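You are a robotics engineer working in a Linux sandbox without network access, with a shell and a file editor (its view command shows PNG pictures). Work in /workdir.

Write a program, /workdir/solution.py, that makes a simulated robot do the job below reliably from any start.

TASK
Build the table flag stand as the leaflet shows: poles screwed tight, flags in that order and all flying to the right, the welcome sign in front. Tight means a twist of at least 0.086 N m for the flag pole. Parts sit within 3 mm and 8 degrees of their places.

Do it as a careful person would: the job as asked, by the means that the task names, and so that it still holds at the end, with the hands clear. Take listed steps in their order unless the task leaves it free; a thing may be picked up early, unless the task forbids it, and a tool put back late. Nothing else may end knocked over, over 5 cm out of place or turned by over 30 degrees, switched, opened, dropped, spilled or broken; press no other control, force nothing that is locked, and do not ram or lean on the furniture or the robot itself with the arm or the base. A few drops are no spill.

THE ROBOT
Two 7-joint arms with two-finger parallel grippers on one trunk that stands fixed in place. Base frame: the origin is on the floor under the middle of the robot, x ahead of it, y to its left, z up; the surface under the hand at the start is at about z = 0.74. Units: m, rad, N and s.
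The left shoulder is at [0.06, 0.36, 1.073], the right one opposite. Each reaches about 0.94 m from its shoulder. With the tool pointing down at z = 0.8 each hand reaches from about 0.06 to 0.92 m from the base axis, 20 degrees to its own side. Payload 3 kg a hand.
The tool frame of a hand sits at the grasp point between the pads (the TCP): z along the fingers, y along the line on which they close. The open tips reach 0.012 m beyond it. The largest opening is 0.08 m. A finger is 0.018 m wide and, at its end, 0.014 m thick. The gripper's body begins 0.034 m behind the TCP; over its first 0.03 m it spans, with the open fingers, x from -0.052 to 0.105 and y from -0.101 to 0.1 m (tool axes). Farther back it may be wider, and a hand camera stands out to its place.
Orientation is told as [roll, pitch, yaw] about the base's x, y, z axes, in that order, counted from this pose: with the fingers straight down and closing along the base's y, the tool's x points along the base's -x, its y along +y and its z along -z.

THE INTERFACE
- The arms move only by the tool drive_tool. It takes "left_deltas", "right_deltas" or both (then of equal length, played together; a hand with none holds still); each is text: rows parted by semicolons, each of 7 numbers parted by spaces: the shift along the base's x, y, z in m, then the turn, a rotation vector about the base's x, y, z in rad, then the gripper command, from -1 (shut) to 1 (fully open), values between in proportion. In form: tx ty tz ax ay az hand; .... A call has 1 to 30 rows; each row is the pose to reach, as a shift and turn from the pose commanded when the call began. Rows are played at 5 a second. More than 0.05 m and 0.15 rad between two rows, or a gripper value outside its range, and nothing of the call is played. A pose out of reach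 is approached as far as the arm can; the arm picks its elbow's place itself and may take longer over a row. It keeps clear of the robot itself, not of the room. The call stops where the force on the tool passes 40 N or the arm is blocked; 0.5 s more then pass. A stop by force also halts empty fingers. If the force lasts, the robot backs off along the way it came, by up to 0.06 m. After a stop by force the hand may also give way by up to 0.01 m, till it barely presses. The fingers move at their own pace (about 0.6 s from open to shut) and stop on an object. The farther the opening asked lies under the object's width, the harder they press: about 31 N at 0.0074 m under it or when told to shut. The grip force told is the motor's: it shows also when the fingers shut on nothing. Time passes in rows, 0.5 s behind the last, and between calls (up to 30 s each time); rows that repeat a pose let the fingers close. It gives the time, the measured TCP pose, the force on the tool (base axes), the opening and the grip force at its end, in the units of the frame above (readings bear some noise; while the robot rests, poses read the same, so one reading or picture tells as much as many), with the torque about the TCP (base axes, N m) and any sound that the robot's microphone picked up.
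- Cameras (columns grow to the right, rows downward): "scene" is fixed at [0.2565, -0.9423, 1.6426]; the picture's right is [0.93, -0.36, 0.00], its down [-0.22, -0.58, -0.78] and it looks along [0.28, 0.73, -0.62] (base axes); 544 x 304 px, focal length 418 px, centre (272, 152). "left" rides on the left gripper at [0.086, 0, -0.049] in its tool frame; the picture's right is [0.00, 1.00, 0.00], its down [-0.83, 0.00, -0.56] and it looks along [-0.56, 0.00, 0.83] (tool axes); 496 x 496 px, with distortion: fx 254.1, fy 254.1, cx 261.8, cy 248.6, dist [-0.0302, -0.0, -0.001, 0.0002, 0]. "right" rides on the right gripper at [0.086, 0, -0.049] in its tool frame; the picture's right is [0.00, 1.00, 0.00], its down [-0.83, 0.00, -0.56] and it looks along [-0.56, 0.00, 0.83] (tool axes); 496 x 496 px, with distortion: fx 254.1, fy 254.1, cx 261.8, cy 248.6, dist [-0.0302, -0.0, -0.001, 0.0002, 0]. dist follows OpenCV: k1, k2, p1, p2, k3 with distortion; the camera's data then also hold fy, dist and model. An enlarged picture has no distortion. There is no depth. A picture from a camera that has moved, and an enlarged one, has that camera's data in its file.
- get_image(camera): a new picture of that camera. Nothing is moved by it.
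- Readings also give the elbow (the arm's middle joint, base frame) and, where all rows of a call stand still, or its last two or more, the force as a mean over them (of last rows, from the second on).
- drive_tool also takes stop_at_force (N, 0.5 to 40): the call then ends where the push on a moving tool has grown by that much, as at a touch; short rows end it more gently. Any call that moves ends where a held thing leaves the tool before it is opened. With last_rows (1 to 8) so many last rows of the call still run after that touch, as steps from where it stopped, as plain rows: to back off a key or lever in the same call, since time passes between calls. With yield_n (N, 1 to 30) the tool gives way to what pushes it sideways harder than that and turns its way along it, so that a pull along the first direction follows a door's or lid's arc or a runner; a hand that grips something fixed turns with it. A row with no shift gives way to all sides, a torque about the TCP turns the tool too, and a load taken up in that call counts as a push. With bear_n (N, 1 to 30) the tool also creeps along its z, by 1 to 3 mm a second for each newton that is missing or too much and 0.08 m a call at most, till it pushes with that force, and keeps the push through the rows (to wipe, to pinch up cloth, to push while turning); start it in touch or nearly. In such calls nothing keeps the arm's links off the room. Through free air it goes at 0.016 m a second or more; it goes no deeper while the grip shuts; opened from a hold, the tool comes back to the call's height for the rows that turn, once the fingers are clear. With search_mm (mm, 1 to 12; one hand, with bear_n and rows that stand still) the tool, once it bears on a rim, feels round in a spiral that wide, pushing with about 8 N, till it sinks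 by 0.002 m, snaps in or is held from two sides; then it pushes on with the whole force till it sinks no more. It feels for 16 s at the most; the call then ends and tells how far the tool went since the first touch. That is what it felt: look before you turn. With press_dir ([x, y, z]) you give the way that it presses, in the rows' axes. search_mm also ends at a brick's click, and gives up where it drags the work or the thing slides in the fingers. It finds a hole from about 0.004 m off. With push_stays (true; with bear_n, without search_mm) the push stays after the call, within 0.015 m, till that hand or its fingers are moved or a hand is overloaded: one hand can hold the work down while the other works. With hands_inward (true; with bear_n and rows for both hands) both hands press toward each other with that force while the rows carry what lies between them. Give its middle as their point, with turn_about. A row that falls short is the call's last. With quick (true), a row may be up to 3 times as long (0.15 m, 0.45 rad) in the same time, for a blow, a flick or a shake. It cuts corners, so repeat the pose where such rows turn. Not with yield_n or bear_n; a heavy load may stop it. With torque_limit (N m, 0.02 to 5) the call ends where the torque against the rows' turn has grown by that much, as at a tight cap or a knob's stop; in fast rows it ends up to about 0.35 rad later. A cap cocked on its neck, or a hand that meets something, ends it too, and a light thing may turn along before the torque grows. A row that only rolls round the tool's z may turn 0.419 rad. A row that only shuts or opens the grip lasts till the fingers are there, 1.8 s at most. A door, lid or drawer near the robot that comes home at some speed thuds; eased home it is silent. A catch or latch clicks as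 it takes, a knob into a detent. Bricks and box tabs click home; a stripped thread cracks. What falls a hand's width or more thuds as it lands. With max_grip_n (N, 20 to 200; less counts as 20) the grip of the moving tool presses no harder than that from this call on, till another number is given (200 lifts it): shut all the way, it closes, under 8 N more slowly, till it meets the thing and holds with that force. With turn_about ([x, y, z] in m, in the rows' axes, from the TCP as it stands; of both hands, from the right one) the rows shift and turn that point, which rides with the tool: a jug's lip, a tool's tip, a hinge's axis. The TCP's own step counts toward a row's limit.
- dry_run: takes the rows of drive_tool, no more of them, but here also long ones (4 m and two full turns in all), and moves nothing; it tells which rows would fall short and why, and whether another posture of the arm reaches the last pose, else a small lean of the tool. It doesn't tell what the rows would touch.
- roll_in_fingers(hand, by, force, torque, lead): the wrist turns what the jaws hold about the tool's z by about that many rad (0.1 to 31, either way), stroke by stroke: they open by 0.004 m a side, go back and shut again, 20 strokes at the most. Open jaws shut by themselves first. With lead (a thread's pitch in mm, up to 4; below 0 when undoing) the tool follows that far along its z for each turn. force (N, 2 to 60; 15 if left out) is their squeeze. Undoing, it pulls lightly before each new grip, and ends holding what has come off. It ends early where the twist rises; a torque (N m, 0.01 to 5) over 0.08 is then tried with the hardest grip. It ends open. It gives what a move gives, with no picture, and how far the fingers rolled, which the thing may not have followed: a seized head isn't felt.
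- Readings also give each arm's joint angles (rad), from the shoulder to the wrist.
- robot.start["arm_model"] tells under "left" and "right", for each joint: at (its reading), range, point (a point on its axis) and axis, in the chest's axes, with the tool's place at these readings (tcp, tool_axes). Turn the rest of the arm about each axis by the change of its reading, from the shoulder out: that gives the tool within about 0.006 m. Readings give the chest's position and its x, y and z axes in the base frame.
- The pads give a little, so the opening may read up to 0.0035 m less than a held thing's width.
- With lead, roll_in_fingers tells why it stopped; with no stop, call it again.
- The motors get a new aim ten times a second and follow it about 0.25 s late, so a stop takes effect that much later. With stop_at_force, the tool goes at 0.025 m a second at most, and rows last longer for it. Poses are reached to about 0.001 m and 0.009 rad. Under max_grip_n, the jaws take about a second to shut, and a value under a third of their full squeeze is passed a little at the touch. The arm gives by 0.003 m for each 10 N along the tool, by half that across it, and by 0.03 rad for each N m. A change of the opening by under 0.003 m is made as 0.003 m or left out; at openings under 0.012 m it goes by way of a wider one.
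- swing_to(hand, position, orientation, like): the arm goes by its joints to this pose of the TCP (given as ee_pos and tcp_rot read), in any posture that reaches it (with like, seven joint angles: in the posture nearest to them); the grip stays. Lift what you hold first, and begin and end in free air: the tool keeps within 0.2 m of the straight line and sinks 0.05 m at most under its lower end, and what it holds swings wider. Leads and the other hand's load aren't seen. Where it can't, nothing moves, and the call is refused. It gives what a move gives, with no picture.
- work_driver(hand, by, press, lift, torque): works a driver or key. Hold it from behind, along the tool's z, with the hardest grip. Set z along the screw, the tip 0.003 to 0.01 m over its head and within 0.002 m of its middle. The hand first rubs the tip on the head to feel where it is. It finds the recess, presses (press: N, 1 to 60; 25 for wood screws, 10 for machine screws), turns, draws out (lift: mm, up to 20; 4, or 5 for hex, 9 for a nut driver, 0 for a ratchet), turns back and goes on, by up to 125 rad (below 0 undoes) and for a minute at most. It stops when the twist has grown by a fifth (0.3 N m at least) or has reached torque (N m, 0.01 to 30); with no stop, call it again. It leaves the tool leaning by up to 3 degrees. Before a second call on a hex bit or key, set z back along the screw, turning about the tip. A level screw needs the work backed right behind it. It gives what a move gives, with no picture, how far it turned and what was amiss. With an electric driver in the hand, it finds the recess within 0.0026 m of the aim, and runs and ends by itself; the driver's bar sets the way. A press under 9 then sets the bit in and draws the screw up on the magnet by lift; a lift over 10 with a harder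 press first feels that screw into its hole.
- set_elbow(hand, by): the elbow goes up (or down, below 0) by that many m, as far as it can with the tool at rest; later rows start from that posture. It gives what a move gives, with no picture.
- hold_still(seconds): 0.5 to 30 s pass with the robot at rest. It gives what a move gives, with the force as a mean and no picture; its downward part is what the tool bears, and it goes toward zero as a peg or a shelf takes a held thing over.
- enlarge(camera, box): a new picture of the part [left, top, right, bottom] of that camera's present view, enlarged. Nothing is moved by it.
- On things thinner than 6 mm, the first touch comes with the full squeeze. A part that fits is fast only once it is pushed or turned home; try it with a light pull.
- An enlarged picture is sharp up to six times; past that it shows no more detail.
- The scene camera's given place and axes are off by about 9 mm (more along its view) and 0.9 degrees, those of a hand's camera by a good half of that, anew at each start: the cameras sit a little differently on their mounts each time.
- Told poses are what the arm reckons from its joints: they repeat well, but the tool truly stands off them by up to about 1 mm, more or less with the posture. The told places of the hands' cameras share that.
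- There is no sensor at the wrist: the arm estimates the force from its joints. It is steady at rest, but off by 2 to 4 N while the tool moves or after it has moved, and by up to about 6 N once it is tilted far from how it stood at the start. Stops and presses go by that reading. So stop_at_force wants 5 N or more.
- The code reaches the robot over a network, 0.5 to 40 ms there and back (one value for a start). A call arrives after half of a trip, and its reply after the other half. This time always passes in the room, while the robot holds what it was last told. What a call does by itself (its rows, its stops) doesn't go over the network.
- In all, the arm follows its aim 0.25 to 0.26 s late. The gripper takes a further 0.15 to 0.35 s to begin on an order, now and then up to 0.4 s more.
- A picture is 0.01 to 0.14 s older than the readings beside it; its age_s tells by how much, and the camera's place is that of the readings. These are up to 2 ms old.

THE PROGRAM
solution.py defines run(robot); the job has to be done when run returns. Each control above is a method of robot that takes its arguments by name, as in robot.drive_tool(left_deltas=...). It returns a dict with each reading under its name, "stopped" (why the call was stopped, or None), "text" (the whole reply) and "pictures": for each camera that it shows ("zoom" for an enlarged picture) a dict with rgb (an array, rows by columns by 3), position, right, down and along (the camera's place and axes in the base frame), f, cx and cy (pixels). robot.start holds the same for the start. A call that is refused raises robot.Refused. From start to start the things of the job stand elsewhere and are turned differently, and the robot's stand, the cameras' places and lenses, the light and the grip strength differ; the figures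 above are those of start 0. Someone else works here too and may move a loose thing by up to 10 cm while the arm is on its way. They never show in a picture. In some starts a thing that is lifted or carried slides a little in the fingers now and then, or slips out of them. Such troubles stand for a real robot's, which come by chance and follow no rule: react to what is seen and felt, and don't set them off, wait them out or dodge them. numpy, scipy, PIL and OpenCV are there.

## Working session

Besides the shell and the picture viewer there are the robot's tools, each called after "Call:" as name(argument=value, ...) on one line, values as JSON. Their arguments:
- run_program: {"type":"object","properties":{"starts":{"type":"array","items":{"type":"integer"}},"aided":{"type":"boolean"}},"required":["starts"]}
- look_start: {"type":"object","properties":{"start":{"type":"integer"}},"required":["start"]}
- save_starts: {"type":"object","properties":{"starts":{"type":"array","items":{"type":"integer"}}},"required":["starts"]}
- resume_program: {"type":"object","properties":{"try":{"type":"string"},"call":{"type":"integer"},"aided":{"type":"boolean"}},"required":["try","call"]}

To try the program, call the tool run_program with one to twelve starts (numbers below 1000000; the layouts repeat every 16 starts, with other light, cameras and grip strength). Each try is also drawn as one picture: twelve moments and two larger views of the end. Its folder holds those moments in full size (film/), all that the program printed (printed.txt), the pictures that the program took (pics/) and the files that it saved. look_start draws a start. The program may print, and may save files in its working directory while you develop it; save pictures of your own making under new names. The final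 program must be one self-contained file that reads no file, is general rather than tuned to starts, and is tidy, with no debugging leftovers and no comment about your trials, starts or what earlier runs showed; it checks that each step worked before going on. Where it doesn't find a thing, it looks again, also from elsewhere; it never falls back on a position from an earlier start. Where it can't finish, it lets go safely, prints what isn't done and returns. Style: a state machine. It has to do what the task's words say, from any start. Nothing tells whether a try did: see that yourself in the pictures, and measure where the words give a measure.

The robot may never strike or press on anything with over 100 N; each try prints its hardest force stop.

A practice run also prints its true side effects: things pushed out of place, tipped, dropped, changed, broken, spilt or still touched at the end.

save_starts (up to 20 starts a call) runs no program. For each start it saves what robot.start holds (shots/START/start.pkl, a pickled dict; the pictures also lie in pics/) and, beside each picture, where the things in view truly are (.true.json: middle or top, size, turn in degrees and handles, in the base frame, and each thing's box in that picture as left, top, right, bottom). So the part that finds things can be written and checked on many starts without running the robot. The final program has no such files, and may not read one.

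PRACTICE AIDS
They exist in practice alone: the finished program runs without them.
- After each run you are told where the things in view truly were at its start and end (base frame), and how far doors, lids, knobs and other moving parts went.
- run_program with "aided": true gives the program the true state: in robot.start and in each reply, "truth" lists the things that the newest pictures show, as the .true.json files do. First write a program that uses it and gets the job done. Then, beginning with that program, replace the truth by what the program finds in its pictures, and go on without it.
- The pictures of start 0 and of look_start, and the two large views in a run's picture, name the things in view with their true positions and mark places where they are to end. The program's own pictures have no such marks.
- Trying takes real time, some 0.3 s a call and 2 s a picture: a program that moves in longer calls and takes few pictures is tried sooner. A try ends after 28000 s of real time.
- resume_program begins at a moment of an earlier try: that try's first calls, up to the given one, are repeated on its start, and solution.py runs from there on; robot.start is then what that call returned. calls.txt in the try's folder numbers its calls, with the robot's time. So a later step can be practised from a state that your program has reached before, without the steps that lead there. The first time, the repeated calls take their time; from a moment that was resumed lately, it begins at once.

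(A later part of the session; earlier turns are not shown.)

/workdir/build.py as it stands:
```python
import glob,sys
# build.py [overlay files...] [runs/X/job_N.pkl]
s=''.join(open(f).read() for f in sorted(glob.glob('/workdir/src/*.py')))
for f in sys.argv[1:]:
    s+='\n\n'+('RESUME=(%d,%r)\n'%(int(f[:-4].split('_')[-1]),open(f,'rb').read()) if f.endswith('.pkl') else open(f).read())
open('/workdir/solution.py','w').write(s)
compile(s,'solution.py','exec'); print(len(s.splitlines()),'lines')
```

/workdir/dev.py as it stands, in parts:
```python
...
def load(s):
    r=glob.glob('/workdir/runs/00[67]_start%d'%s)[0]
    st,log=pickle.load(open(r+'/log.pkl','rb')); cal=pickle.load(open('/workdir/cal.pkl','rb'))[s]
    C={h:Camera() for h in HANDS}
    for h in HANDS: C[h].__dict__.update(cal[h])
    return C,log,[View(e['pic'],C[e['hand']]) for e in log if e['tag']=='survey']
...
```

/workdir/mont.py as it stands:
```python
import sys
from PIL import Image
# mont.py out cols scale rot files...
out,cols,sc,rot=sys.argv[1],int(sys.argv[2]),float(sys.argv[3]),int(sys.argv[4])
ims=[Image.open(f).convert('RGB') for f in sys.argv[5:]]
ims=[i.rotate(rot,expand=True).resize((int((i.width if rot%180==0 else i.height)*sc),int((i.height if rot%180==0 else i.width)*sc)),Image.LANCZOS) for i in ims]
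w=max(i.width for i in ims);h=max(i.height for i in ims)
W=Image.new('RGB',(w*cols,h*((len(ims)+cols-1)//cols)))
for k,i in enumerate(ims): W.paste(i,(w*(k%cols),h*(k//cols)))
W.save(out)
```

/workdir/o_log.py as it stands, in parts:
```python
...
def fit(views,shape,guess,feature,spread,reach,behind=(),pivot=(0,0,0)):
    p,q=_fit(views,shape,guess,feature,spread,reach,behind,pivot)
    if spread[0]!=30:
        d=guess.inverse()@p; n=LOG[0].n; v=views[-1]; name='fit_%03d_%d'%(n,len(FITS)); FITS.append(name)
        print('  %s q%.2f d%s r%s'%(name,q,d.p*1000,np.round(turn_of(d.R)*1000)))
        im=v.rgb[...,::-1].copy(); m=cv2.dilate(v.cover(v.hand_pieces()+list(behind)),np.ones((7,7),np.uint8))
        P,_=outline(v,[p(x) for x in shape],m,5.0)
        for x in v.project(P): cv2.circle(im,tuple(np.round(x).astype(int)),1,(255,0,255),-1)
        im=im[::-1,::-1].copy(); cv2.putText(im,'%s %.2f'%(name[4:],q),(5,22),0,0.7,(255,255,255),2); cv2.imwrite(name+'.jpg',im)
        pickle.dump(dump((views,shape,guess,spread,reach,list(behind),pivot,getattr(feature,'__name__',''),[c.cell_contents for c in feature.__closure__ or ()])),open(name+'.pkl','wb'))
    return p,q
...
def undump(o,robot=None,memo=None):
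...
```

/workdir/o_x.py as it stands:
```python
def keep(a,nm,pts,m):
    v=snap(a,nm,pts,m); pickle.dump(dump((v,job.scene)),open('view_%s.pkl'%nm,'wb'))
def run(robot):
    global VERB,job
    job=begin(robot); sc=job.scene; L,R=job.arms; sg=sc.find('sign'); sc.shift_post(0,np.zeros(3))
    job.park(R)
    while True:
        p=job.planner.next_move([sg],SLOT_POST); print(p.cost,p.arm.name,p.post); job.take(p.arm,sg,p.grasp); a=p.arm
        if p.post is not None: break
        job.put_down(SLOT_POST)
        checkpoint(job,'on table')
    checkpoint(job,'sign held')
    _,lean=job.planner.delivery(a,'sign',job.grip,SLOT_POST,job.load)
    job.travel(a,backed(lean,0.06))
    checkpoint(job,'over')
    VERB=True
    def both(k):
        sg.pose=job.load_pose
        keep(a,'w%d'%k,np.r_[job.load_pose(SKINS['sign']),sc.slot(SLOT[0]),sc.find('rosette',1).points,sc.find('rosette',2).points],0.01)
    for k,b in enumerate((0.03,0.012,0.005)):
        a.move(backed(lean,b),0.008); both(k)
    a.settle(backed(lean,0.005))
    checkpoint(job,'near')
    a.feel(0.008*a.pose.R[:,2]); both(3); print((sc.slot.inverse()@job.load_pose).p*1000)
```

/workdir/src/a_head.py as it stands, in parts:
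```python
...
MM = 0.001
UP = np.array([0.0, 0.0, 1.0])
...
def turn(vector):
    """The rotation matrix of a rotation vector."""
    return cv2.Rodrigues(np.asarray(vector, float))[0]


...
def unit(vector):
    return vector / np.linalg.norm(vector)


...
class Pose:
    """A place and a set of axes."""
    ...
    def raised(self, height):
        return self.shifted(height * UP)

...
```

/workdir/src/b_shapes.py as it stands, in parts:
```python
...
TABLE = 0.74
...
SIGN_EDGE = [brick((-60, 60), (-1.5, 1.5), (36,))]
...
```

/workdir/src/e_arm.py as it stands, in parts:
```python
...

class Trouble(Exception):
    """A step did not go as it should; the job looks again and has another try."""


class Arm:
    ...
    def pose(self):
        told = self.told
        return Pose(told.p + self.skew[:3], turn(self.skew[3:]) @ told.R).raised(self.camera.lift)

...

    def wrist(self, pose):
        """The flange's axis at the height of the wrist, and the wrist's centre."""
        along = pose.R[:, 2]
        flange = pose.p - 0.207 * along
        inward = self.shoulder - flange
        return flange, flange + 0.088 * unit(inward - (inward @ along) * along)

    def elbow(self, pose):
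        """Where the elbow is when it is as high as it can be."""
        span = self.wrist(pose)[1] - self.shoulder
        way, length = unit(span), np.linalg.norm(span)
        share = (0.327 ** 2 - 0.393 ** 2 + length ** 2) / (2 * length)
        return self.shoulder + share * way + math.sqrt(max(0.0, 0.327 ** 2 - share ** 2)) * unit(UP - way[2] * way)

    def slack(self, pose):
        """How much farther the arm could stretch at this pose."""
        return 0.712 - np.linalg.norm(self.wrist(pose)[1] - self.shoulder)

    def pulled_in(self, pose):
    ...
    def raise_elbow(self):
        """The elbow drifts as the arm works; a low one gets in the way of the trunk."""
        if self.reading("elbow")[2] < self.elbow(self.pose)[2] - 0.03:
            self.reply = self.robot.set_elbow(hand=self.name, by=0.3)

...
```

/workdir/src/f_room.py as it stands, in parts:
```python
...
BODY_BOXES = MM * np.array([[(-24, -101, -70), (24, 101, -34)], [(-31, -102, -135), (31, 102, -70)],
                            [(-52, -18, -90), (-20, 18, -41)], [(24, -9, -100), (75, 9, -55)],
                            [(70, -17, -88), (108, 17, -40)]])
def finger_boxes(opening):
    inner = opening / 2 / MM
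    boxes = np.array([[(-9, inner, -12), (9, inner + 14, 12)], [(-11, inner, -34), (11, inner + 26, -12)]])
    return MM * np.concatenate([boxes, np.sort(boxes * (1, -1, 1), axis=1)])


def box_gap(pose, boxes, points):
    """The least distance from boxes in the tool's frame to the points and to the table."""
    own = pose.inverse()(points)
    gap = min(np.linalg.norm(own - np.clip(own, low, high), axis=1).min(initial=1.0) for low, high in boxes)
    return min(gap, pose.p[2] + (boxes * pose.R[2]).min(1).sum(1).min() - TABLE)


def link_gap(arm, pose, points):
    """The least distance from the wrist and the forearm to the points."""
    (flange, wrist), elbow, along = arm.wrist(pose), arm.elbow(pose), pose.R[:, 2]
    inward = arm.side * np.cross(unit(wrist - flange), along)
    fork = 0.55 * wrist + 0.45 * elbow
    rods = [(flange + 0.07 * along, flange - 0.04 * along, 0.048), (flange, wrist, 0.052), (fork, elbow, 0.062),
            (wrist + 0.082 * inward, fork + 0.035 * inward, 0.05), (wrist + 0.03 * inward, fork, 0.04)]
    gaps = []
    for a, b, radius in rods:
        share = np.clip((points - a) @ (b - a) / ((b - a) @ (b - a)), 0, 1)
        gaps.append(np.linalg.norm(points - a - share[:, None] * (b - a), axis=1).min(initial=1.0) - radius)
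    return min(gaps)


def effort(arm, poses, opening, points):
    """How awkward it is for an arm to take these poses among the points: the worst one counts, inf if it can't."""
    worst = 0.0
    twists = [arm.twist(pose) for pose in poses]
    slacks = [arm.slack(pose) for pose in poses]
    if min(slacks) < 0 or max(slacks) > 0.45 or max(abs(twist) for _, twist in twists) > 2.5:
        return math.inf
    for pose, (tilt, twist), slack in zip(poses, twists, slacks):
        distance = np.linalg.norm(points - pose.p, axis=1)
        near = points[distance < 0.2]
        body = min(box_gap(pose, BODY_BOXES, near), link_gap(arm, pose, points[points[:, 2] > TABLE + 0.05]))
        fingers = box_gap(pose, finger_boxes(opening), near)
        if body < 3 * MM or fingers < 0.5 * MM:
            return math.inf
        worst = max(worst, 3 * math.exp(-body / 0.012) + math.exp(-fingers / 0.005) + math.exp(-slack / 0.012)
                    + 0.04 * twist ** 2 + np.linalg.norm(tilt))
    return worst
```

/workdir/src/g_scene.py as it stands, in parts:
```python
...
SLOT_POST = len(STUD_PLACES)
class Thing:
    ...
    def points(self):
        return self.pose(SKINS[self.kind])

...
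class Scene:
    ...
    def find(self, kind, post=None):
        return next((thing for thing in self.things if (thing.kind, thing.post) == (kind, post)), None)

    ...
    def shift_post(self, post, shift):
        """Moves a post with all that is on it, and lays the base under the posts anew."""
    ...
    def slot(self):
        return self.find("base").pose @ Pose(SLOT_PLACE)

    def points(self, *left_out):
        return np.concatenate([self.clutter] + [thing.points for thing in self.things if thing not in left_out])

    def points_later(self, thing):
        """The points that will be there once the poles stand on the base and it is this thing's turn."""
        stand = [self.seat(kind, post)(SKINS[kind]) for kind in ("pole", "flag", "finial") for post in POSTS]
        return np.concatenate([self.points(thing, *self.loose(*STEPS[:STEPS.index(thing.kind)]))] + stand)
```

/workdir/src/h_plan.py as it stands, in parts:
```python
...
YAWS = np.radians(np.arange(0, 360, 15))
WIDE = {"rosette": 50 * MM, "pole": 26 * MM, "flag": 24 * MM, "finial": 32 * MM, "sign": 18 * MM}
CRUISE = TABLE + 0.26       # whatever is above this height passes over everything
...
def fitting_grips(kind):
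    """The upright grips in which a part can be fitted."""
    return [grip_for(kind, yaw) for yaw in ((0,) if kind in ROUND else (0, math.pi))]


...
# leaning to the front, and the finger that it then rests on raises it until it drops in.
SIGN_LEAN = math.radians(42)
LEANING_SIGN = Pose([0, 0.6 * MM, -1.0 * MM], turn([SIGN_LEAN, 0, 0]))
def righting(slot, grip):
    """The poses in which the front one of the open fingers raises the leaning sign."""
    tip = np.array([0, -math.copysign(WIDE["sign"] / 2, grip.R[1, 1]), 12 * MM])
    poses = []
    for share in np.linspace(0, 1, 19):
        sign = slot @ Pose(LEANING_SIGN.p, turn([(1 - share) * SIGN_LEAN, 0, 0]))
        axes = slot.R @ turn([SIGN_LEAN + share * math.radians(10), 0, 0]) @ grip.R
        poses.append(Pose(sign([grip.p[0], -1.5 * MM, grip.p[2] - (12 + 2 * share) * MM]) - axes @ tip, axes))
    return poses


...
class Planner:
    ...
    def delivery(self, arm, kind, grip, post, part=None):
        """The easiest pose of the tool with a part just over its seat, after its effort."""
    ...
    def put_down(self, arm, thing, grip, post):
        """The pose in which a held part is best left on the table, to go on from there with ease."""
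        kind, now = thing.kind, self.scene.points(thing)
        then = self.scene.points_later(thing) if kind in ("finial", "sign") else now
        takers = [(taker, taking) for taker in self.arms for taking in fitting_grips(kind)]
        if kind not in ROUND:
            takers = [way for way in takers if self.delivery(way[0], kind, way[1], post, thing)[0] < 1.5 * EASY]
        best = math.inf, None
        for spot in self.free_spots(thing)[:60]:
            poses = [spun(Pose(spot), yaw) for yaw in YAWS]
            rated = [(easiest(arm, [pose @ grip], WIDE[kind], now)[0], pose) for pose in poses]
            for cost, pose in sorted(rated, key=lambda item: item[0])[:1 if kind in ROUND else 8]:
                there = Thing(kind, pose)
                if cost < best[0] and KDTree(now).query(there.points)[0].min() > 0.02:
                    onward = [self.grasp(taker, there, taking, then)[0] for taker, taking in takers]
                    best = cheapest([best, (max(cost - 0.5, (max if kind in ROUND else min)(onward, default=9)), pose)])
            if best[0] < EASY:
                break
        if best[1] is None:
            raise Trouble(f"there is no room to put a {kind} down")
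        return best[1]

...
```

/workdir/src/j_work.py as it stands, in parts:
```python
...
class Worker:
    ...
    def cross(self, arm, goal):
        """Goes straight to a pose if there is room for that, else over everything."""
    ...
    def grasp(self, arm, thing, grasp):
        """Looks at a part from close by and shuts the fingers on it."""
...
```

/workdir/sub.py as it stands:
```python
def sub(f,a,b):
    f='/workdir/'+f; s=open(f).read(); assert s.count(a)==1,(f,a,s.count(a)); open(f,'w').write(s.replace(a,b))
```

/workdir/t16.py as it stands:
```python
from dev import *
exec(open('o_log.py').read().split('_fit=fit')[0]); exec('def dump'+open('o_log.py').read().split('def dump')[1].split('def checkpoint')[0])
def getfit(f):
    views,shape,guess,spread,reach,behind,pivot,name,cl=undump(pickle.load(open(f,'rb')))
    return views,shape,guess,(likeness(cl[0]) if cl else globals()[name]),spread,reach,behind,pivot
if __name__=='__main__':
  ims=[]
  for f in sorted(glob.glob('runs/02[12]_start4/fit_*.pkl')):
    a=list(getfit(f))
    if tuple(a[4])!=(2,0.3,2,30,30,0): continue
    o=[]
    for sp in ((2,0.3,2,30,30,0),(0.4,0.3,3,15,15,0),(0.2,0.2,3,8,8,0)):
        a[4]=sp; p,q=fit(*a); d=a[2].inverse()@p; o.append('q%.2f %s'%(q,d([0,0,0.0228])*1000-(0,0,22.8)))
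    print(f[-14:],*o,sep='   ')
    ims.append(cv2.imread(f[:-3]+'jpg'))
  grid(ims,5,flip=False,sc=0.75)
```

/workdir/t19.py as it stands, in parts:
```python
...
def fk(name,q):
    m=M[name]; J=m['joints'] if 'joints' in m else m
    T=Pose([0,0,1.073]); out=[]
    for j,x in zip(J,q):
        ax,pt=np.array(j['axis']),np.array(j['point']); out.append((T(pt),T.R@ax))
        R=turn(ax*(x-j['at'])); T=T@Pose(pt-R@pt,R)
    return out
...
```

```bash
cd /workdir && sed -i "s/J=m\['joints'\] if 'joints' in m else m/J=[dict(axis=a,point=p,at=t) for a,p,t in zip(m['axis'],m['point'],m['at'])]/; /print({k:(v/d" t19.py && python t19.py
```

```text
146 l wrist [0.45 0.26 1.04] old [-0.01 -0.02 -0.  ] new [-0.01 -0.02 -0.  ] elb [-0.02 -0.06  0.01] a5 [-0.38  0.26  0.89] [-0.4   0.13  0.91]
163 l wrist [ 0.47 -0.01  1.17] old [-0.02 -0.02 -0.  ] new [-0.02 -0.02 -0.  ] elb [-0.07 -0.07  0.02] a5 [-0.39  0.74  0.55] [-0.56  0.56  0.61]
164 l wrist [ 0.47 -0.01  1.17] old [-0.02 -0.02  0.  ] new [-0.02 -0.02  0.  ] elb [-0.07 -0.07  0.02] a5 [-0.39  0.74  0.55] [-0.56  0.56  0.62]
180 l wrist [0.34 0.11 0.99] old [-0.03  0.01 -0.05] new [-0.   -0.07  0.06] elb [-0.19 -0.24  0.22] a5 [0.25 0.9  0.35] [-0.31  0.35  0.88]
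216 l wrist [0.59 0.24 1.02] old [-0.    0.01 -0.02] new [ 0.01 -0.02  0.02] elb [-0.03 -0.15  0.06] a5 [-0.48  0.61  0.63] [-0.61  0.16  0.77]
248 l wrist [0.39 0.27 1.05] old [-0.07  0.   -0.08] new [-0. -0. -0.] elb [-0.   -0.01  0.  ] a5 [-0.35  0.11  0.93] [-0.35  0.09  0.93]
279 l wrist [0.4  0.38 1.05] old [-0.06  0.   -0.06] new [-0. -0. -0.] elb [-0.    0.01  0.  ] a5 [-0.36 -0.05  0.93] [-0.35 -0.02  0.94]
302 r wrist [ 0.42 -0.12  1.24] old [ 0.01 -0.01 -0.  ] new [ 0.01 -0.01 -0.  ] elb [ 0.03 -0.05  0.01] a5 [ 0.77  0.32 -0.55] [-0.7  -0.43  0.57]
323 r wrist [ 0.43 -0.02  1.2 ] old [ 0.01 -0.02  0.  ] new [ 0.01 -0.02  0.  ] elb [ 0.05 -0.07  0.01] a5 [ 0.76  0.34 -0.56] [-0.62 -0.51  0.6 ]
340 r wrist [0.44 0.07 1.21] old [ 0.02 -0.02  0.  ] new [ 0.02 -0.02  0.  ] elb [ 0.07 -0.07  0.02] a5 [ 0.78  0.44 -0.44] [-0.6  -0.62  0.51]
351 r wrist [ 0.65 -0.08  1.06] old [ 0.01 -0.03  0.  ] new [ 0.01 -0.04  0.  ] elb [ 0.05 -0.11  0.05] a5 [ 0.9  -0.01 -0.43] [-0.74 -0.3   0.6 ]
366 r wrist [ 0.24 -0.04  1.03] old [ 0.03 -0.08 -0.01] new [ 0.   -0.03 -0.01] elb [ 0.2  -0.11  0.1 ] a5 [ 0.76  0.02 -0.65] [-0.16 -0.26  0.95]
391 l wrist [0.44 0.23 1.21] old [ 0.  0. -0.] new [ 0.  0. -0.] elb [0.01 0.01 0.  ] a5 [-0.73  0.2   0.65] [-0.72  0.23  0.66]
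414 r wrist [ 0.42 -0.12  1.23] old [ 0.01 -0.02 -0.  ] new [ 0.01 -0.02 -0.  ] elb [ 0.04 -0.06  0.01] a5 [ 0.78  0.26 -0.56] [-0.69 -0.42  0.59]
464 r wrist [ 0.26 -0.02  1.  ] old [ 0.03 -0.03  0.01] new [ 0.06 -0.04  0.02] elb [ 0.15 -0.1   0.05] a5 [ 0.55  0.09 -0.83] [-0.24 -0.28  0.93]
487 l wrist [0.44 0.15 1.23] old [ 0.    0.01 -0.  ] new [ 0.  0. -0.] elb [0.01 0.01 0.  ] a5 [-0.72  0.34  0.6 ] [-0.7   0.38  0.6 ]
508 r wrist [0.23 0.03 0.98] old [ 0.02 -0.02  0.02] new [ 0.07 -0.02  0.04] elb [ 0.24 -0.1   0.13] a5 [ 0.79  0.1  -0.61] [-0.24 -0.37  0.9 ]
528 l wrist [0.44 0.23 1.23] old [ 0.    0.01 -0.  ] new [ 0.    0.01 -0.  ] elb [0.01 0.05 0.  ] a5 [-0.79  0.12  0.6 ] [-0.76  0.23  0.61]
566 l wrist [0.25 0.01 1.07] old [0.03 0.07 0.  ] new [0.03 0.07 0.  ] elb [0.25 0.17 0.22] a5 [-0.96  0.02  0.27] [-0.27  0.34  0.9 ]
575 l wrist [ 0.29 -0.    1.  ] old [0.03 0.07 0.  ] new [0.03 0.07 0.  ] elb [0.25 0.15 0.2 ] a5 [-0.93 -0.03  0.38] [-0.22  0.24  0.95]
[ 0.65 -0.11  0.79] [ 0.02  0.42 -0.91] (array([ 0.65, -0.2 ,  0.97]), array([ 0.56, -0.21,  0.96])) (array([ 0.65, -0.2 ,  0.97]), array([ 0.56, -0.17,  0.98]), array([ 0.31, -0.27,  1.27]), array([-0.5 , -0.18,  0.85])) 0.0130091642112216
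```

```bash
cd /workdir && cat t9.py mk.py && ls v/*.pkl
```

```text
from dev import *
import os,copy
class R0: pass
def scene_of(s):
    f='v/scene%d.pkl'%s
    cl,T=pickle.load(open(f,'rb')); sc=Scene(); sc.clutter=cl; sc.things=[Thing(k,Pose(**p),c,po) for k,p,c,po in T]; return sc
if __name__=='__main__':
  for s in [int(a) for a in sys.argv[1:]]:
    sc=scene_of(s); r=R0(); r.start={}; arms=[Arm(r,h) for h in HANDS]; P=Planner(sc,arms); out=[]; t0=time.time()
    def do(p,post):
        t=p.thing; n=(t.colour or t.kind)[:3]
        if p.swing:
            a,_=P.swing_stroke(t,p.swing); t.pose=spun(t.pose,p.swing); out.append('swing%s%.0f'%(a.name[0].upper(),math.degrees(p.swing)))
        elif p.post is None:
            g=t.pose.inverse()@p.grasp; q=P.put_down(p.arm,t,g,post)
            out.append('[%s %s%.1f t%.0f x%.0f >%.2f,%.2f]'%(n,p.arm.name[0].upper(),p.cost,math.degrees(p.grasp.lean),g.p[0]*1000,*q.p[:2])); t.pose=q; t.fetched=True
        else: out.append('%s%d%s%.1f'%(n,post,p.arm.name[0].upper(),p.cost)); t.post=post; t.pose=sc.seat(t.kind,post)
    try:
      for kind in('rosette','pole','flag','finial','sign'):
        if kind=='pole':
            while P.hemmed_in():
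                p=P.fetch(P.hemmed_in())
                if p.cost==math.inf: out.append('NOFETCH'); break
                do(p,4)
        while sc.empty_posts(kind):
            post=sc.empty_posts(kind)[-1]
            T=[t for t in sc.loose(kind) if t.colour in(None,('blue','yellow','red','green',None)[post])]
            do(P.next_move(T,post),post)
    except Trouble as e: out.append('FAIL '+str(e))
    print(s,*out,'%.0fs'%(time.time()-t0),flush=True)
from t9 import *
for s in [int(a) for a in sys.argv[1:]]:
    C,log,views=load(s); r=R0(); r.start={}; j=Job(r); j.views=views; j.map_table(); sc=j.scene
    pickle.dump((sc.clutter,[(t.kind,t.pose.__dict__,t.colour,t.post) for t in sc.things]),open('v/scene%d.pkl'%s,'wb'))
v/F008_start2.pkl
v/F008_start4.pkl
v/scene0.pkl
v/scene1.pkl
v/scene10.pkl
v/scene12.pkl
v/scene13.pkl
v/scene14.pkl
v/scene15.pkl
v/scene2.pkl
v/scene3.pkl
v/scene4.pkl
v/scene5.pkl
v/scene6.pkl
v/scene8.pkl
v/scene9.pkl
```

```bash
cd /workdir && python - <<'E'
from sub import sub
sub('src/e_arm.py','''    def wrist(self, pose):
        """The flange's axis at the height of the wrist, and the wrist's centre."""
        along = pose.R[:, 2]
        flange = pose.p - 0.207 * along
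        inward = self.shoulder - flange
        return flange, flange + 0.088 * unit(inward - (inward @ along) * along)

    def elbow(self, pose):
        """Where the elbow is when it is as high as it can be."""
        span = self.wrist(pose)[1] - self.shoulder
        way, length = unit(span), np.linalg.norm(span)
        share = (0.327 ** 2 - 0.393 ** 2 + length ** 2) / (2 * length)
        return self.shoulder + share * way + math.sqrt(max(0.0, 0.327 ** 2 - share ** 2)) * unit(UP - way[2] * way)

    def slack(self, pose):
        """How much farther the arm could stretch at this pose."""
        return 0.712 - np.linalg.norm(self.wrist(pose)[1] - self.shoulder)
''','''    def wrist(self, pose, forearm=None):
        """The wrist's centre; it lies beside the tool's axis, on the side that the forearm comes from."""
        along = pose.R[:, 2]
        flange = pose.p - HAND_LENGTH * along
        back = self.shoulder - flange if forearm is None else forearm
        return flange + 0.088 * unit(back - (back @ along) * along)

    def posture(self, pose):
        """The wrist, the forearm's axis from there, and the elbow, when the elbow is as high as it can be."""
        wrist = self.wrist(pose)
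        for _ in range(2):
            way, length = unit(self.shoulder - wrist), np.linalg.norm(self.shoulder - wrist)
            out = unit(UP - way[2] * way)
            angle = math.acos(min(1.0, (FOREARM ** 2 + length ** 2 - UPPER_ARM ** 2) / (2 * FOREARM * length)))
            forearm = math.cos(angle + 0.212) * way + math.sin(angle + 0.212) * out
            wrist = self.wrist(pose, forearm)
        return wrist, forearm, wrist + FOREARM * (math.cos(angle) * way + math.sin(angle) * out)

    def slack(self, pose):
        """How much farther the arm could stretch at this pose."""
        return 0.712 - np.linalg.norm(self.wrist(pose) - self.shoulder)
''')
sub('src/e_arm.py','self.elbow(self.pose)[2] - 0.03','self.posture(self.pose)[2][2] - 0.025')
sub('src/e_arm.py','''class Trouble(Exception):''','''UPPER_ARM, FOREARM, HAND_LENGTH = 0.327, 0.393, 0.207


class Trouble(Exception):''')
sub('src/f_room.py','''    (flange, wrist), elbow, along = arm.wrist(pose), arm.elbow(pose), pose.R[:, 2]
    inward = arm.side * np.cross(unit(wrist - flange), along)
    fork = 0.55 * wrist + 0.45 * elbow
''','''    wrist, forearm, elbow = arm.posture(pose)
    along = pose.R[:, 2]
    flange, fork = pose.p - HAND_LENGTH * along, wrist + 0.19 * forearm
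    inward = arm.side * np.cross(unit(wrist - flange), along)
''')
sub('src/f_room.py','''        body = min(box_gap(pose, BODY_BOXES, near), link_gap(arm, pose, points[points[:, 2] > TABLE + 0.05]))
''','''        links = link_gap(arm, pose, points[points[:, 2] > TABLE + 0.05])
        body = min(box_gap(pose, BODY_BOXES, near), links / 2 - 4 * MM)     # the arm picks its posture itself
''')
E
(python t9.py 0 1 2 3 4 5 6 > v/p1.txt &  python t9.py 8 9 10 12 13 14 15 > v/p2.txt; wait); cat v/p1.txt v/p2.txt
```

```text
0 ros3R1.3 ros2L1.5 ros1L2.2 [ros L1.5 t25 x0 >0.41,-0.00] ros0L1.8 [fin R0.2 t0 x0 >0.41,-0.00] [fin L0.6 t0 x0 >0.47,-0.06] [fin L0.6 t15 x0 >0.41,0.09] [sig R1.9 t0 x0 >0.47,-0.00] pol3L0.3 pol2L0.3 pol1L0.3 pol0L0.0 gre3R1.5 [red R1.7 t15 x30 >0.41,-0.12] red2R1.0 swingR-20 [yel R1.8 t25 x30 >0.41,-0.12] yel1R1.3 swingR-35 [blu R2.3 t15 x70 >0.41,-0.12] blu0R1.5 fin3R0.5 fin2L0.5 fin1R0.8 fin0L0.7 sig4R1.4 51s
1 ros3L1.7 ros2L1.7 ros1L1.4 ros0L1.3 [fin L0.6 t15 x0 >0.41,-0.00] pol3L0.3 pol2L0.3 pol1L0.3 pol0L0.2 gre3R1.3 red2R2.5 [yel R1.3 t0 x0 >0.41,0.09] yel1L0.9 swingR-35 [blu R1.5 t15 x30 >0.41,0.09] blu0L0.6 fin3R0.5 fin2L0.6 fin1L1.0 fin0L1.6 sig4R2.8 30s
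2 ros3L1.9 ros2R1.6 ros1L1.6 ros0L2.2 [fin L0.2 t0 x0 >0.41,-0.00] [fin R0.5 t0 x0 >0.41,0.09] pol3L0.3 pol2L0.3 pol1L0.2 pol0L0.0 gre3R0.7 [red R1.7 t15 x30 >0.35,-0.06] red2R0.9 [yel R1.7 t15 x0 >0.35,-0.06] yel1R0.9 blu0R2.9 fin3R0.3 fin2L0.4 fin1L0.4 fin0L0.3 sig4R1.9 42s
3 ros3R1.5 ros2R1.6 ros1L1.5 ros0L1.5 [fin R0.6 t0 x0 >0.41,-0.00] pol3L0.3 pol2L0.3 pol1L0.3 pol0L0.1 [gre R1.5 t15 x0 >0.41,0.09] gre3R0.6 red2R1.8 yel1R1.0 blu0R3.2 fin3R0.2 fin2R0.5 fin1R0.9 fin0L0.3 [sig R1.8 t25 x0 >0.41,-0.00] sig4R1.4 29s
4 ros3L1.5 ros2R1.3 ros1L1.2 ros0L2.1 [fin R0.3 t0 x0 >0.38,-0.00] [fin R0.2 t0 x0 >0.38,0.09] [sig R1.9 t0 x0 >0.35,-0.09] pol3L0.4 pol2L0.3 pol1L0.2 pol0L0.0 gre3R1.2 red2R1.0 yel1R1.5 swingR-62 [blu R1.3 t15 x30 >0.38,0.18] blu0L0.6 fin3R0.5 fin2R0.6 fin1L0.5 fin0R0.4 sig4R1.4 44s
5 ros3L2.7 ros2L2.7 ros1L3.3 [ros R2.3 t15 x0 >0.38,-0.00] ros0L1.4 [fin R0.3 t0 x0 >0.38,-0.00] [fin L0.3 t0 x0 >0.41,-0.09] pol3L0.4 pol2L0.3 pol1L0.2 pol0L0.0 gre3L1.6 red2L1.0 yel1L1.0 [blu L1.2 t15 x0 >0.38,0.09] blu0L0.6 fin3R0.3 fin2L0.6 fin1L0.8 [fin R1.0 t15 x0 >0.38,-0.00] fin0L0.4 [sig R1.3 t25 x0 >0.38,-0.00] sig4R1.5 40s
6 ros3L1.2 ros2L1.3 ros1L1.6 ros0L1.3 [fin R0.3 t0 x0 >0.44,-0.00] pol3L0.3 pol2L0.3 pol1L0.2 pol0L0.0 gre3L2.9 red2R3.2 swingR-20 [yel R1.8 t25 x30 >0.35,-0.00] yel1L0.9 swingR-35 [blu R2.4 t15 x70 >0.35,-0.00] blu0L0.6 fin3R0.3 fin2L0.2 fin1L0.3 fin0L0.2 [sig R1.9 t25 x40 >0.41,-0.00] sig4R1.4 34s
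8 ros3L1.8 ros2L1.8 ros1L1.8 ros0L1.6 [fin L0.3 t0 x0 >0.44,0.03] pol3L0.4 pol2L0.2 pol1L0.2 pol0L0.0 [gre R1.5 t15 x30 >0.38,-0.09] gre3R0.6 red2R1.9 yel1R1.1 swingR-74 [blu R0.9 t0 x30 >0.38,-0.09] blu0L0.6 fin3R1.3 fin2L0.6 fin1L0.8 fin0L1.0 [sig R1.8 t25 x40 >0.41,-0.00] sig4R1.4 31s
9 ros3L1.4 ros2L2.2 [ros R1.7 t15 x0 >0.41,-0.00] ros1L1.1 [ros L2.7 t25 x0 >0.41,-0.00] ros0L1.8 [fin R2.2 t15 x0 >0.41,-0.00] pol3L0.3 pol2L0.3 pol1L0.3 pol0L0.0 gre3R0.9 [red R1.9 t15 x30 >0.50,-0.00] red2L0.9 [yel R2.0 t25 x30 >0.50,-0.00] yel1L0.9 [blu R1.5 t15 x0 >0.50,-0.00] blu0L0.6 fin3R0.5 fin2R0.6 fin1L0.2 fin0L0.2 sig4R2.8 26s
10 ros3R1.3 ros2L2.1 ros1L3.0 [ros L1.7 t25 x0 >0.53,-0.00] ros0L1.3 [fin R3.1 t35 x0 >0.59,-0.00] pol3L0.4 pol2L0.3 pol1L0.3 pol0L0.2 [gre R0.5 t0 x0 >0.68,-0.00] gre3L0.7 [red R0.6 t0 x0 >0.68,-0.00] red2L1.0 [yel R0.5 t0 x0 >0.68,-0.00] yel1L1.0 blu0R1.2 fin3R0.4 fin2R0.4 fin1R0.9 fin0R1.8 [sig R0.6 t0 x0 >0.59,-0.00] sig4L2.7 41s
12 ros3L1.5 ros2L1.1 ros1L1.7 ros0L1.5 [fin L0.3 t0 x0 >0.41,-0.06] pol3L0.3 pol2L0.3 pol1L0.3 pol0L0.1 gre3L1.1 [red R0.6 t0 x0 >0.53,-0.03] red2R2.0 swingR-62 yel1R1.3 swingR-62 [blu R1.2 t0 x50 >0.53,-0.03] blu0R1.7 fin3L0.3 fin2R0.3 fin1R0.4 fin0L0.5 sig4L1.5 34s
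13 ros3L1.8 ros2L1.3 ros1L1.8 [ros L1.3 t15 x0 >0.41,-0.00] ros0L1.2 [fin L1.0 t15 x0 >0.41,-0.00] [fin L1.1 t15 x0 >0.50,-0.00] pol3L0.3 pol2L0.3 pol1L0.2 pol0L0.0 gre3R1.4 red2L2.2 yel1L2.4 swingR-20 [blu R1.8 t25 x30 >0.41,0.09] blu0L0.6 fin3R1.0 fin2L1.2 fin1L2.7 [fin R0.6 t15 x0 >0.41,-0.00] fin0L0.2 [sig R1.4 t15 x0 >0.41,-0.00] sig4R1.4 24s
14 ros3L1.5 ros2L1.2 ros1L1.5 ros0L1.5 [fin L0.5 t0 x0 >0.41,-0.00] [fin L0.9 t0 x0 >0.47,-0.06] pol3L0.3 pol2L0.3 pol1L0.2 pol0L0.0 gre3R0.7 red2R1.2 yel1R1.4 blu0R1.4 fin3R0.6 fin2R0.6 fin1R0.6 fin0R0.4 sig4L1.4 22s
15 ros3R1.5 ros2R1.8 ros1L1.6 ros0L1.9 [fin L0.5 t0 x0 >0.41,-0.00] [fin L0.5 t0 x0 >0.41,0.09] pol3L0.5 pol2L0.3 pol1L0.2 pol0L0.0 [gre R1.5 t15 x0 >0.41,-0.09] gre3R0.6 red2R1.7 yel1R1.0 blu0R1.1 fin3R1.1 fin2L1.8 fin1L1.8 fin0R2.0 [sig R1.7 t25 x20 >0.41,-0.00] sig4L1.4 30s
```

```bash
cd /workdir && python - <<'E'
from sub import sub
sub('src/h_plan.py','''if cost < best[0] and KDTree(now).query(there.points)[0].min() > 0.02:''','''if cost < best[0] and KDTree(now).query(there.points)[0].min() > 0.02 and there.points[:, 0].min() > 0.325:''')
sub('o_log.py','''    if spread[0]!=30:''','''    if spread[0]!=30 and shape is not SIGN_EDGE:''')
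E
sed -i 's/    job.park(R)$/    job.park(L); job.park(R)/' o_x.py && python build.py o_log.py o_x.py runs/026_start4/job_566.pkl
```

```text
1638 lines
```

Call:
resume_program(try="026_start4", call=566)

```text
start 4: the program crashed; ended at 1498 s after 5 calls; force stops 0; side effects: none; picture: runs/031_start4/film.png
truly, at the start (base frame, m): weighted flag base middle [0.508, 0.063, 0.764], turned -94.0 degrees; rosette middle [0.769, 0.058, 0.744], turned 90.0 degrees; table flag middle [0.82, -0.078, 0.784], turned -94.0 degrees; ball finial middle [0.637, -0.221, 0.755], turned -29.0 degrees; rosette middle [0.64, 0.57, 0.744], turned -47.0 degrees; table flag middle [0.78, -0.075, 0.784], turned -94.0 degrees; ball finial middle [0.581, -0.193, 0.755], turned 134.0 degrees; rosette middle [0.534, 0.409, 0.744], turned 35.0 degrees; table flag middle [0.74, -0.073, 0.784], turned -94.0 degrees; ball finial middle [0.731, -0.234, 0.755], turned 157.0 degrees; rosette middle [0.386, 0.277, 0.744], turned 59.0 degrees; table flag middle [0.7, -0.07, 0.784], turned -94.0 degrees; ball finial middle [0.451, -0.266, 0.755], turned 25.0 degrees; welcome sign middle [0.655, -0.073, 0.764], turned -94.0 degrees; flag pole middle [0.66, 0.457, 0.839], turned 98.0 degrees; flag pole middle [0.729, 0.466, 0.839], turned 98.0 degrees
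truly, at the end (base frame, m): weighted flag base middle [0.508, 0.064, 0.764], turned -94.0 degrees; rosette middle [0.506, -0.086, 0.774], turned 120.0 degrees; table flag middle [0.522, 0.173, 0.921], turned -95.0 degrees; ball finial middle [0.52, 0.112, 0.967], turned 118.0 degrees; rosette middle [0.525, 0.213, 0.774], turned -47.0 degrees; table flag middle [0.516, 0.073, 0.921], turned -95.0 degrees; ball finial middle [0.527, 0.212, 0.967], turned -155.0 degrees; rosette middle [0.519, 0.114, 0.774], turned -25.0 degrees; table flag middle [0.511, -0.026, 0.921], turned -93.0 degrees; ball finial middle [0.513, 0.013, 0.967], turned 159.0 degrees; rosette middle [0.513, 0.013, 0.774], turned 53.0 degrees; table flag middle [0.503, -0.126, 0.921], turned -94.0 degrees; ball finial middle [0.507, -0.087, 0.967], turned 48.0 degrees; welcome sign middle [0.379, 0.001, 0.758], turned -105.0 degrees; flag pole middle [0.506, -0.087, 0.871], turned 22.0 degrees; flag pole middle [0.526, 0.213, 0.871], turned 54.0 degrees
  #567 set_e l n1 {'by': 0.3} p[339.7, 9.2, 862.9] F[0.5, -1.3, -1.1] T[0.15, -0.07, 0.1] op31.9 g0  
  #570 set_e r n1 {'by': 0.3} p[299.1, -400.3, 1179.1] F[-1.2, -1.4, -0.6] T[0.03, -0.22, -0.07] op18.3 g0  
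Traceback (most recent call last):
  File "solution.py", line 1619, in run
    p=job.planner.next_move([sg],SLOT_POST); print(p.cost,p.arm.name,p.post); job.take(p.arm,sg,p.grasp); a=p.arm
  File "solution.py", line 1086, in next_move
    raise Trouble(f"no arm can bring a {things[0].kind} to its post")
<run_path>.Trouble: no arm can bring a sign to its post
```

```bash
cd /workdir && cat > t17.py <<'E'
from t16 import *
job=undump(pickle.load(open('runs/026_start4/job_566.pkl','rb')))
sc=job.scene; sg=sc.find('sign'); print(sc.slot.p*1000, sc.slot.yaw,sg.pose.p,sg.pose.yaw)
sc.shift_post(0,np.zeros(3)); print(sc.slot.p*1000, sc.slot.yaw)
for a in job.arms:
  for g in fitting_grips('sign'):
    c,lean=job.planner.delivery(a,'sign',g,SLOT_POST,sg)
    P=sc.points_later(sg)
    print(a.name,round(g.yaw,2),c,job.planner.grasp(a,sg,g,sc.points(sg))[0],[ '%.1f'%(1000*box_gap(p,BODY_BOXES,P)) for p in [lean]+righting(sc.slot,g)[::6]],[ '%.1f'%(1000*link_gap(a,p,P)) for p in [lean]+righting(sc.slot,g)[::6]])
E
python t17.py
```

```text
[476.58  64.66 770.  ] -1.6406094968746698 [0.38 0.   0.74] -1.8325957145940461
[477.43  65.12 770.  ] -1.6357372407454738
left -0.0 inf 0.6537440191250332 ['11.9', '4.4', '2.5', '4.7', '5.3'] ['87.1', '83.4', '88.6', '93.8', '99.0']
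left 3.14 inf inf ['11.9', '4.4', '2.5', '4.7', '5.3'] ['87.1', '83.4', '88.6', '93.8', '99.0']
right -0.0 inf inf ['11.9', '4.4', '2.5', '4.7', '5.3'] ['98.9', '94.9', '98.4', '100.6', '101.6']
right 3.14 inf 0.6562834799259322 ['11.9', '4.4', '2.5', '4.7', '5.3'] ['98.9', '94.9', '98.4', '100.6', '101.6']
```

```bash
cd /workdir && cat >> t17.py <<'E'
def rt(slot,grip,dth,dh,pw):
    tip = np.array([0, -math.copysign(WIDE["sign"] / 2, grip.R[1, 1]), 12 * MM]); poses=[]
    for share in np.linspace(0, 1, 7):
        sign = slot @ Pose(LEANING_SIGN.p, turn([(1 - share) * SIGN_LEAN, 0, 0]))
        axes = slot.R @ turn([SIGN_LEAN + share * math.radians(dth), 0, 0]) @ grip.R
        poses.append(Pose(sign([grip.p[0], -1.5 * MM, (23+dh*share**pw) * MM]) - axes @ tip, axes))
    return poses
g=fitting_grips('sign')[0]; far=np.array([[9,9,9.]])
for dth,dh,pw in ((10,-2,1),(10,4,1),(8,4,.5),(6,4,.5),(7,5,.5),(9,5,.5),(9,3,.5)):
    Q=rt(sc.slot,g,dth,dh,pw)
    print(dth,dh,'table',np.array([1000*box_gap(p,BODY_BOXES,far) for p in Q]),'flags',np.array([1000*box_gap(p.raised(1),BODY_BOXES,P+UP) for p in Q]),np.array([1000*box_gap(p.raised(1),finger_boxes(0.018),P+UP) for p in Q]).min())
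E
python t17.py | tail -7
```

```text
10 -2 table [17.71 16.46 14.92 13.09 10.96  8.54  5.82] flags [4.37 3.   2.51 3.98 4.66 4.73 5.34] 9.081129586116218
10 4 table [17.71 17.28 16.69 15.89 14.84 13.5  11.82] flags [4.37 2.87 3.92 4.57 5.04 5.99 5.44] 12.871933576240624
8 4 table [17.71 18.64 18.68 18.35 17.65 16.57 15.09] flags [4.37 2.53 3.43 3.05 2.59 3.47 2.51] 12.871933576240624
6 4 table [17.71 19.22 19.82 20.05 19.9  19.36 18.41] flags [4.37 2.18 2.14 2.13 0.   0.32 0.29] 12.871933576240624
7 5 table [17.71 19.26 19.76 19.86 19.56 18.87 17.75] flags [4.37 2.37 3.33 2.3  1.83 2.58 0.93] 12.871933576240624
9 5 table [17.71 18.69 18.63 18.17 17.33 16.09 14.45] flags [4.37 2.87 4.63 3.9  4.5  4.38 3.46] 12.871933576240624
9 3 table [17.71 18.02 17.61 16.85 15.74 14.28 12.45] flags [4.37 2.69 3.58 3.82 3.56 4.39 4.23] 12.871933576240624
```

```bash
cd /workdir && cat >> t17.py <<'E'
print()
for lean,op,dth,dh in ((42,14,10,5),(44,14,9,5),(45,14,8,5),(45,14,9,6),(46,14,8,6)):
    SIGN_LEAN=math.radians(lean); WIDE['sign']=op*MM
    Q=rt(sc.slot,g,dth,dh,0.6)
    print(lean,dth,dh,'table',np.array([1000*box_gap(p,BODY_BOXES,far) for p in Q]),'flags',np.array([1000*box_gap(p.raised(1),BODY_BOXES,P+UP) for p in Q]),np.array([1000*box_gap(p,finger_boxes(op*MM),P) for p in Q]).min())
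E
python t17.py | tail -5
```

```text
42 10 5 table [16.38 16.75 16.37 15.64 14.56 13.1  11.25] flags [6.37 4.89 5.66 6.38 6.57 7.4  6.73] 12.871933576240512
44 9 5 table [12.29 13.12 13.2  12.9  12.22 11.14  9.61] flags [8.84 8.47 9.46 9.49 9.56 9.44 8.58] 12.510720301479882
45 8 5 table [10.26 11.45 11.9  11.96 11.62 10.85  9.61] flags [10.3  10.28 11.02 10.65 10.37  9.81  8.58] 12.334879100310486
45 9 6 table [10.26 11.44 11.78 11.73 11.27 10.37  8.99] flags [10.3  10.78 12.03 11.85 12.1  11.28 10.52] 12.334879100310486
46 8 6 table [ 8.23  9.77 10.49 10.79 10.67 10.08  8.99] flags [12.02 12.65 13.47 13.04 12.92 11.68 10.52] 12.162286598282261
```

```bash
cd /workdir && python - <<'E'
from sub import sub
sub('src/h_plan.py','"sign": 18 * MM}','"sign": 14 * MM}')
sub('src/h_plan.py','SIGN_LEAN = math.radians(42)','SIGN_LEAN = math.radians(44)')
sub('src/h_plan.py','share * math.radians(10)','share * math.radians(9)')
sub('src/h_plan.py','grip.p[2] - (12 + 2 * share) * MM]','(23 + 5 * math.sqrt(share)) * MM]')
E
python build.py o_log.py o_x.py runs/026_start4/job_566.pkl
```

```text
1638 lines
```

Call:
resume_program(try="026_start4", call=566)

```text
start 4: the program ran to its end; ended at 1531 s after 26 calls; force stops 0; side effects: flag sign is still touched; picture: runs/032_start4/film.png
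truly, at the start (base frame, m): weighted flag base middle [0.508, 0.063, 0.764], turned -94.0 degrees; rosette middle [0.769, 0.058, 0.744], turned 90.0 degrees; table flag middle [0.82, -0.078, 0.784], turned -94.0 degrees; ball finial middle [0.637, -0.221, 0.755], turned -29.0 degrees; rosette middle [0.64, 0.57, 0.744], turned -47.0 degrees; table flag middle [0.78, -0.075, 0.784], turned -94.0 degrees; ball finial middle [0.581, -0.193, 0.755], turned 134.0 degrees; rosette middle [0.534, 0.409, 0.744], turned 35.0 degrees; table flag middle [0.74, -0.073, 0.784], turned -94.0 degrees; ball finial middle [0.731, -0.234, 0.755], turned 157.0 degrees; rosette middle [0.386, 0.277, 0.744], turned 59.0 degrees; table flag middle [0.7, -0.07, 0.784], turned -94.0 degrees; ball finial middle [0.451, -0.266, 0.755], turned 25.0 degrees; welcome sign middle [0.655, -0.073, 0.764], turned -94.0 degrees; flag pole middle [0.66, 0.457, 0.839], turned 98.0 degrees; flag pole middle [0.729, 0.466, 0.839], turned 98.0 degrees
truly, at the end (base frame, m): weighted flag base middle [0.508, 0.064, 0.764], turned -94.0 degrees; rosette middle [0.506, -0.086, 0.774], turned 120.0 degrees; table flag middle [0.522, 0.173, 0.921], turned -95.0 degrees; ball finial middle [0.52, 0.112, 0.967], turned 118.0 degrees; rosette middle [0.525, 0.213, 0.774], turned -47.0 degrees; table flag middle [0.516, 0.073, 0.921], turned -95.0 degrees; ball finial middle [0.527, 0.212, 0.967], turned -155.0 degrees; rosette middle [0.519, 0.114, 0.774], turned -25.0 degrees; table flag middle [0.511, -0.026, 0.921], turned -93.0 degrees; ball finial middle [0.513, 0.013, 0.967], turned 159.0 degrees; rosette middle [0.513, 0.013, 0.774], turned 53.0 degrees; table flag middle [0.503, -0.126, 0.921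], turned -94.0 degrees; ball finial middle [0.507, -0.087, 0.967], turned 48.0 degrees; welcome sign middle [0.466, 0.066, 0.781], turned -94.0 degrees; flag pole middle [0.506, -0.087, 0.871], turned 22.0 degrees; flag pole middle [0.526, 0.213, 0.871], turned 54.0 degrees
  #567 set_e l n1 {'by': 0.3} p[340.4, 9.6, 862.9] F[0.5, -0.4, -1.6] T[0.06, -0.12, 0.1] op31.9 g0  
  #570 set_e r n1 {'by': 0.3} p[299.3, -400.4, 1178.9] F[-0.1, -2.2, 0.0] T[0.13, -0.12, -0.04] op18.3 g0  
1.5753694713487194 left 4
  #572 set_e l n1 {'by': 0.3} p[399.4, 638.9, 1080.6] F[0.1, -1.4, -2.0] T[0.09, 0.07, 0.07] op31.9 g0  
  #577 drive l n6 {'stop_at_force': 9} p[380.5, 0.6, 776.5] F[0.8, -1.5, -1.2] T[0.11, 0.0, 0.05] op13.9 g0  
== checkpoint 580 sign held
== checkpoint 582 over
  #583 drive l n5  p[432.3, 67.4, 816.7] F[-0.3, -1.9, -0.5] T[0.18, 0.01, 0.12] op2.3 g37  
  #585 drive l n4  p[445.8, 66.9, 804.3] F[-1.3, -1.5, 0.3] T[0.1, 0.0, 0.24] op2.3 g37  
  #587 drive l n2  p[450.9, 66.8, 798.1] F[-2.0, -2.6, -0.4] T[0.19, -0.15, 0.29] op2.3 g36  
  #589 drive l n2  p[449.9, 66.1, 799.3] F[-2.0, -2.4, 0.4] T[0.19, -0.08, 0.26] op2.3 g37  
  #590 drive l n2  p[450.1, 66.9, 798.3] F[-1.6, -1.0, 0.5] T[0.08, -0.11, 0.13] op2.3 g38  
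== checkpoint 590 near
  #591 drive l n8 {'stop_at_force': 7} p[454.4, 66.7, 793.7] F[-4.5, -1.2, 4.2] T[-0.01, -0.08, 0.04] op2.3 g37  
[-0.1   1.32 -2.03]
```

```bash
cd /workdir && python mont.py v/a.png 2 1.4 0 runs/032_start4/snap_*w*.jpg
```

```text
(no output)
```

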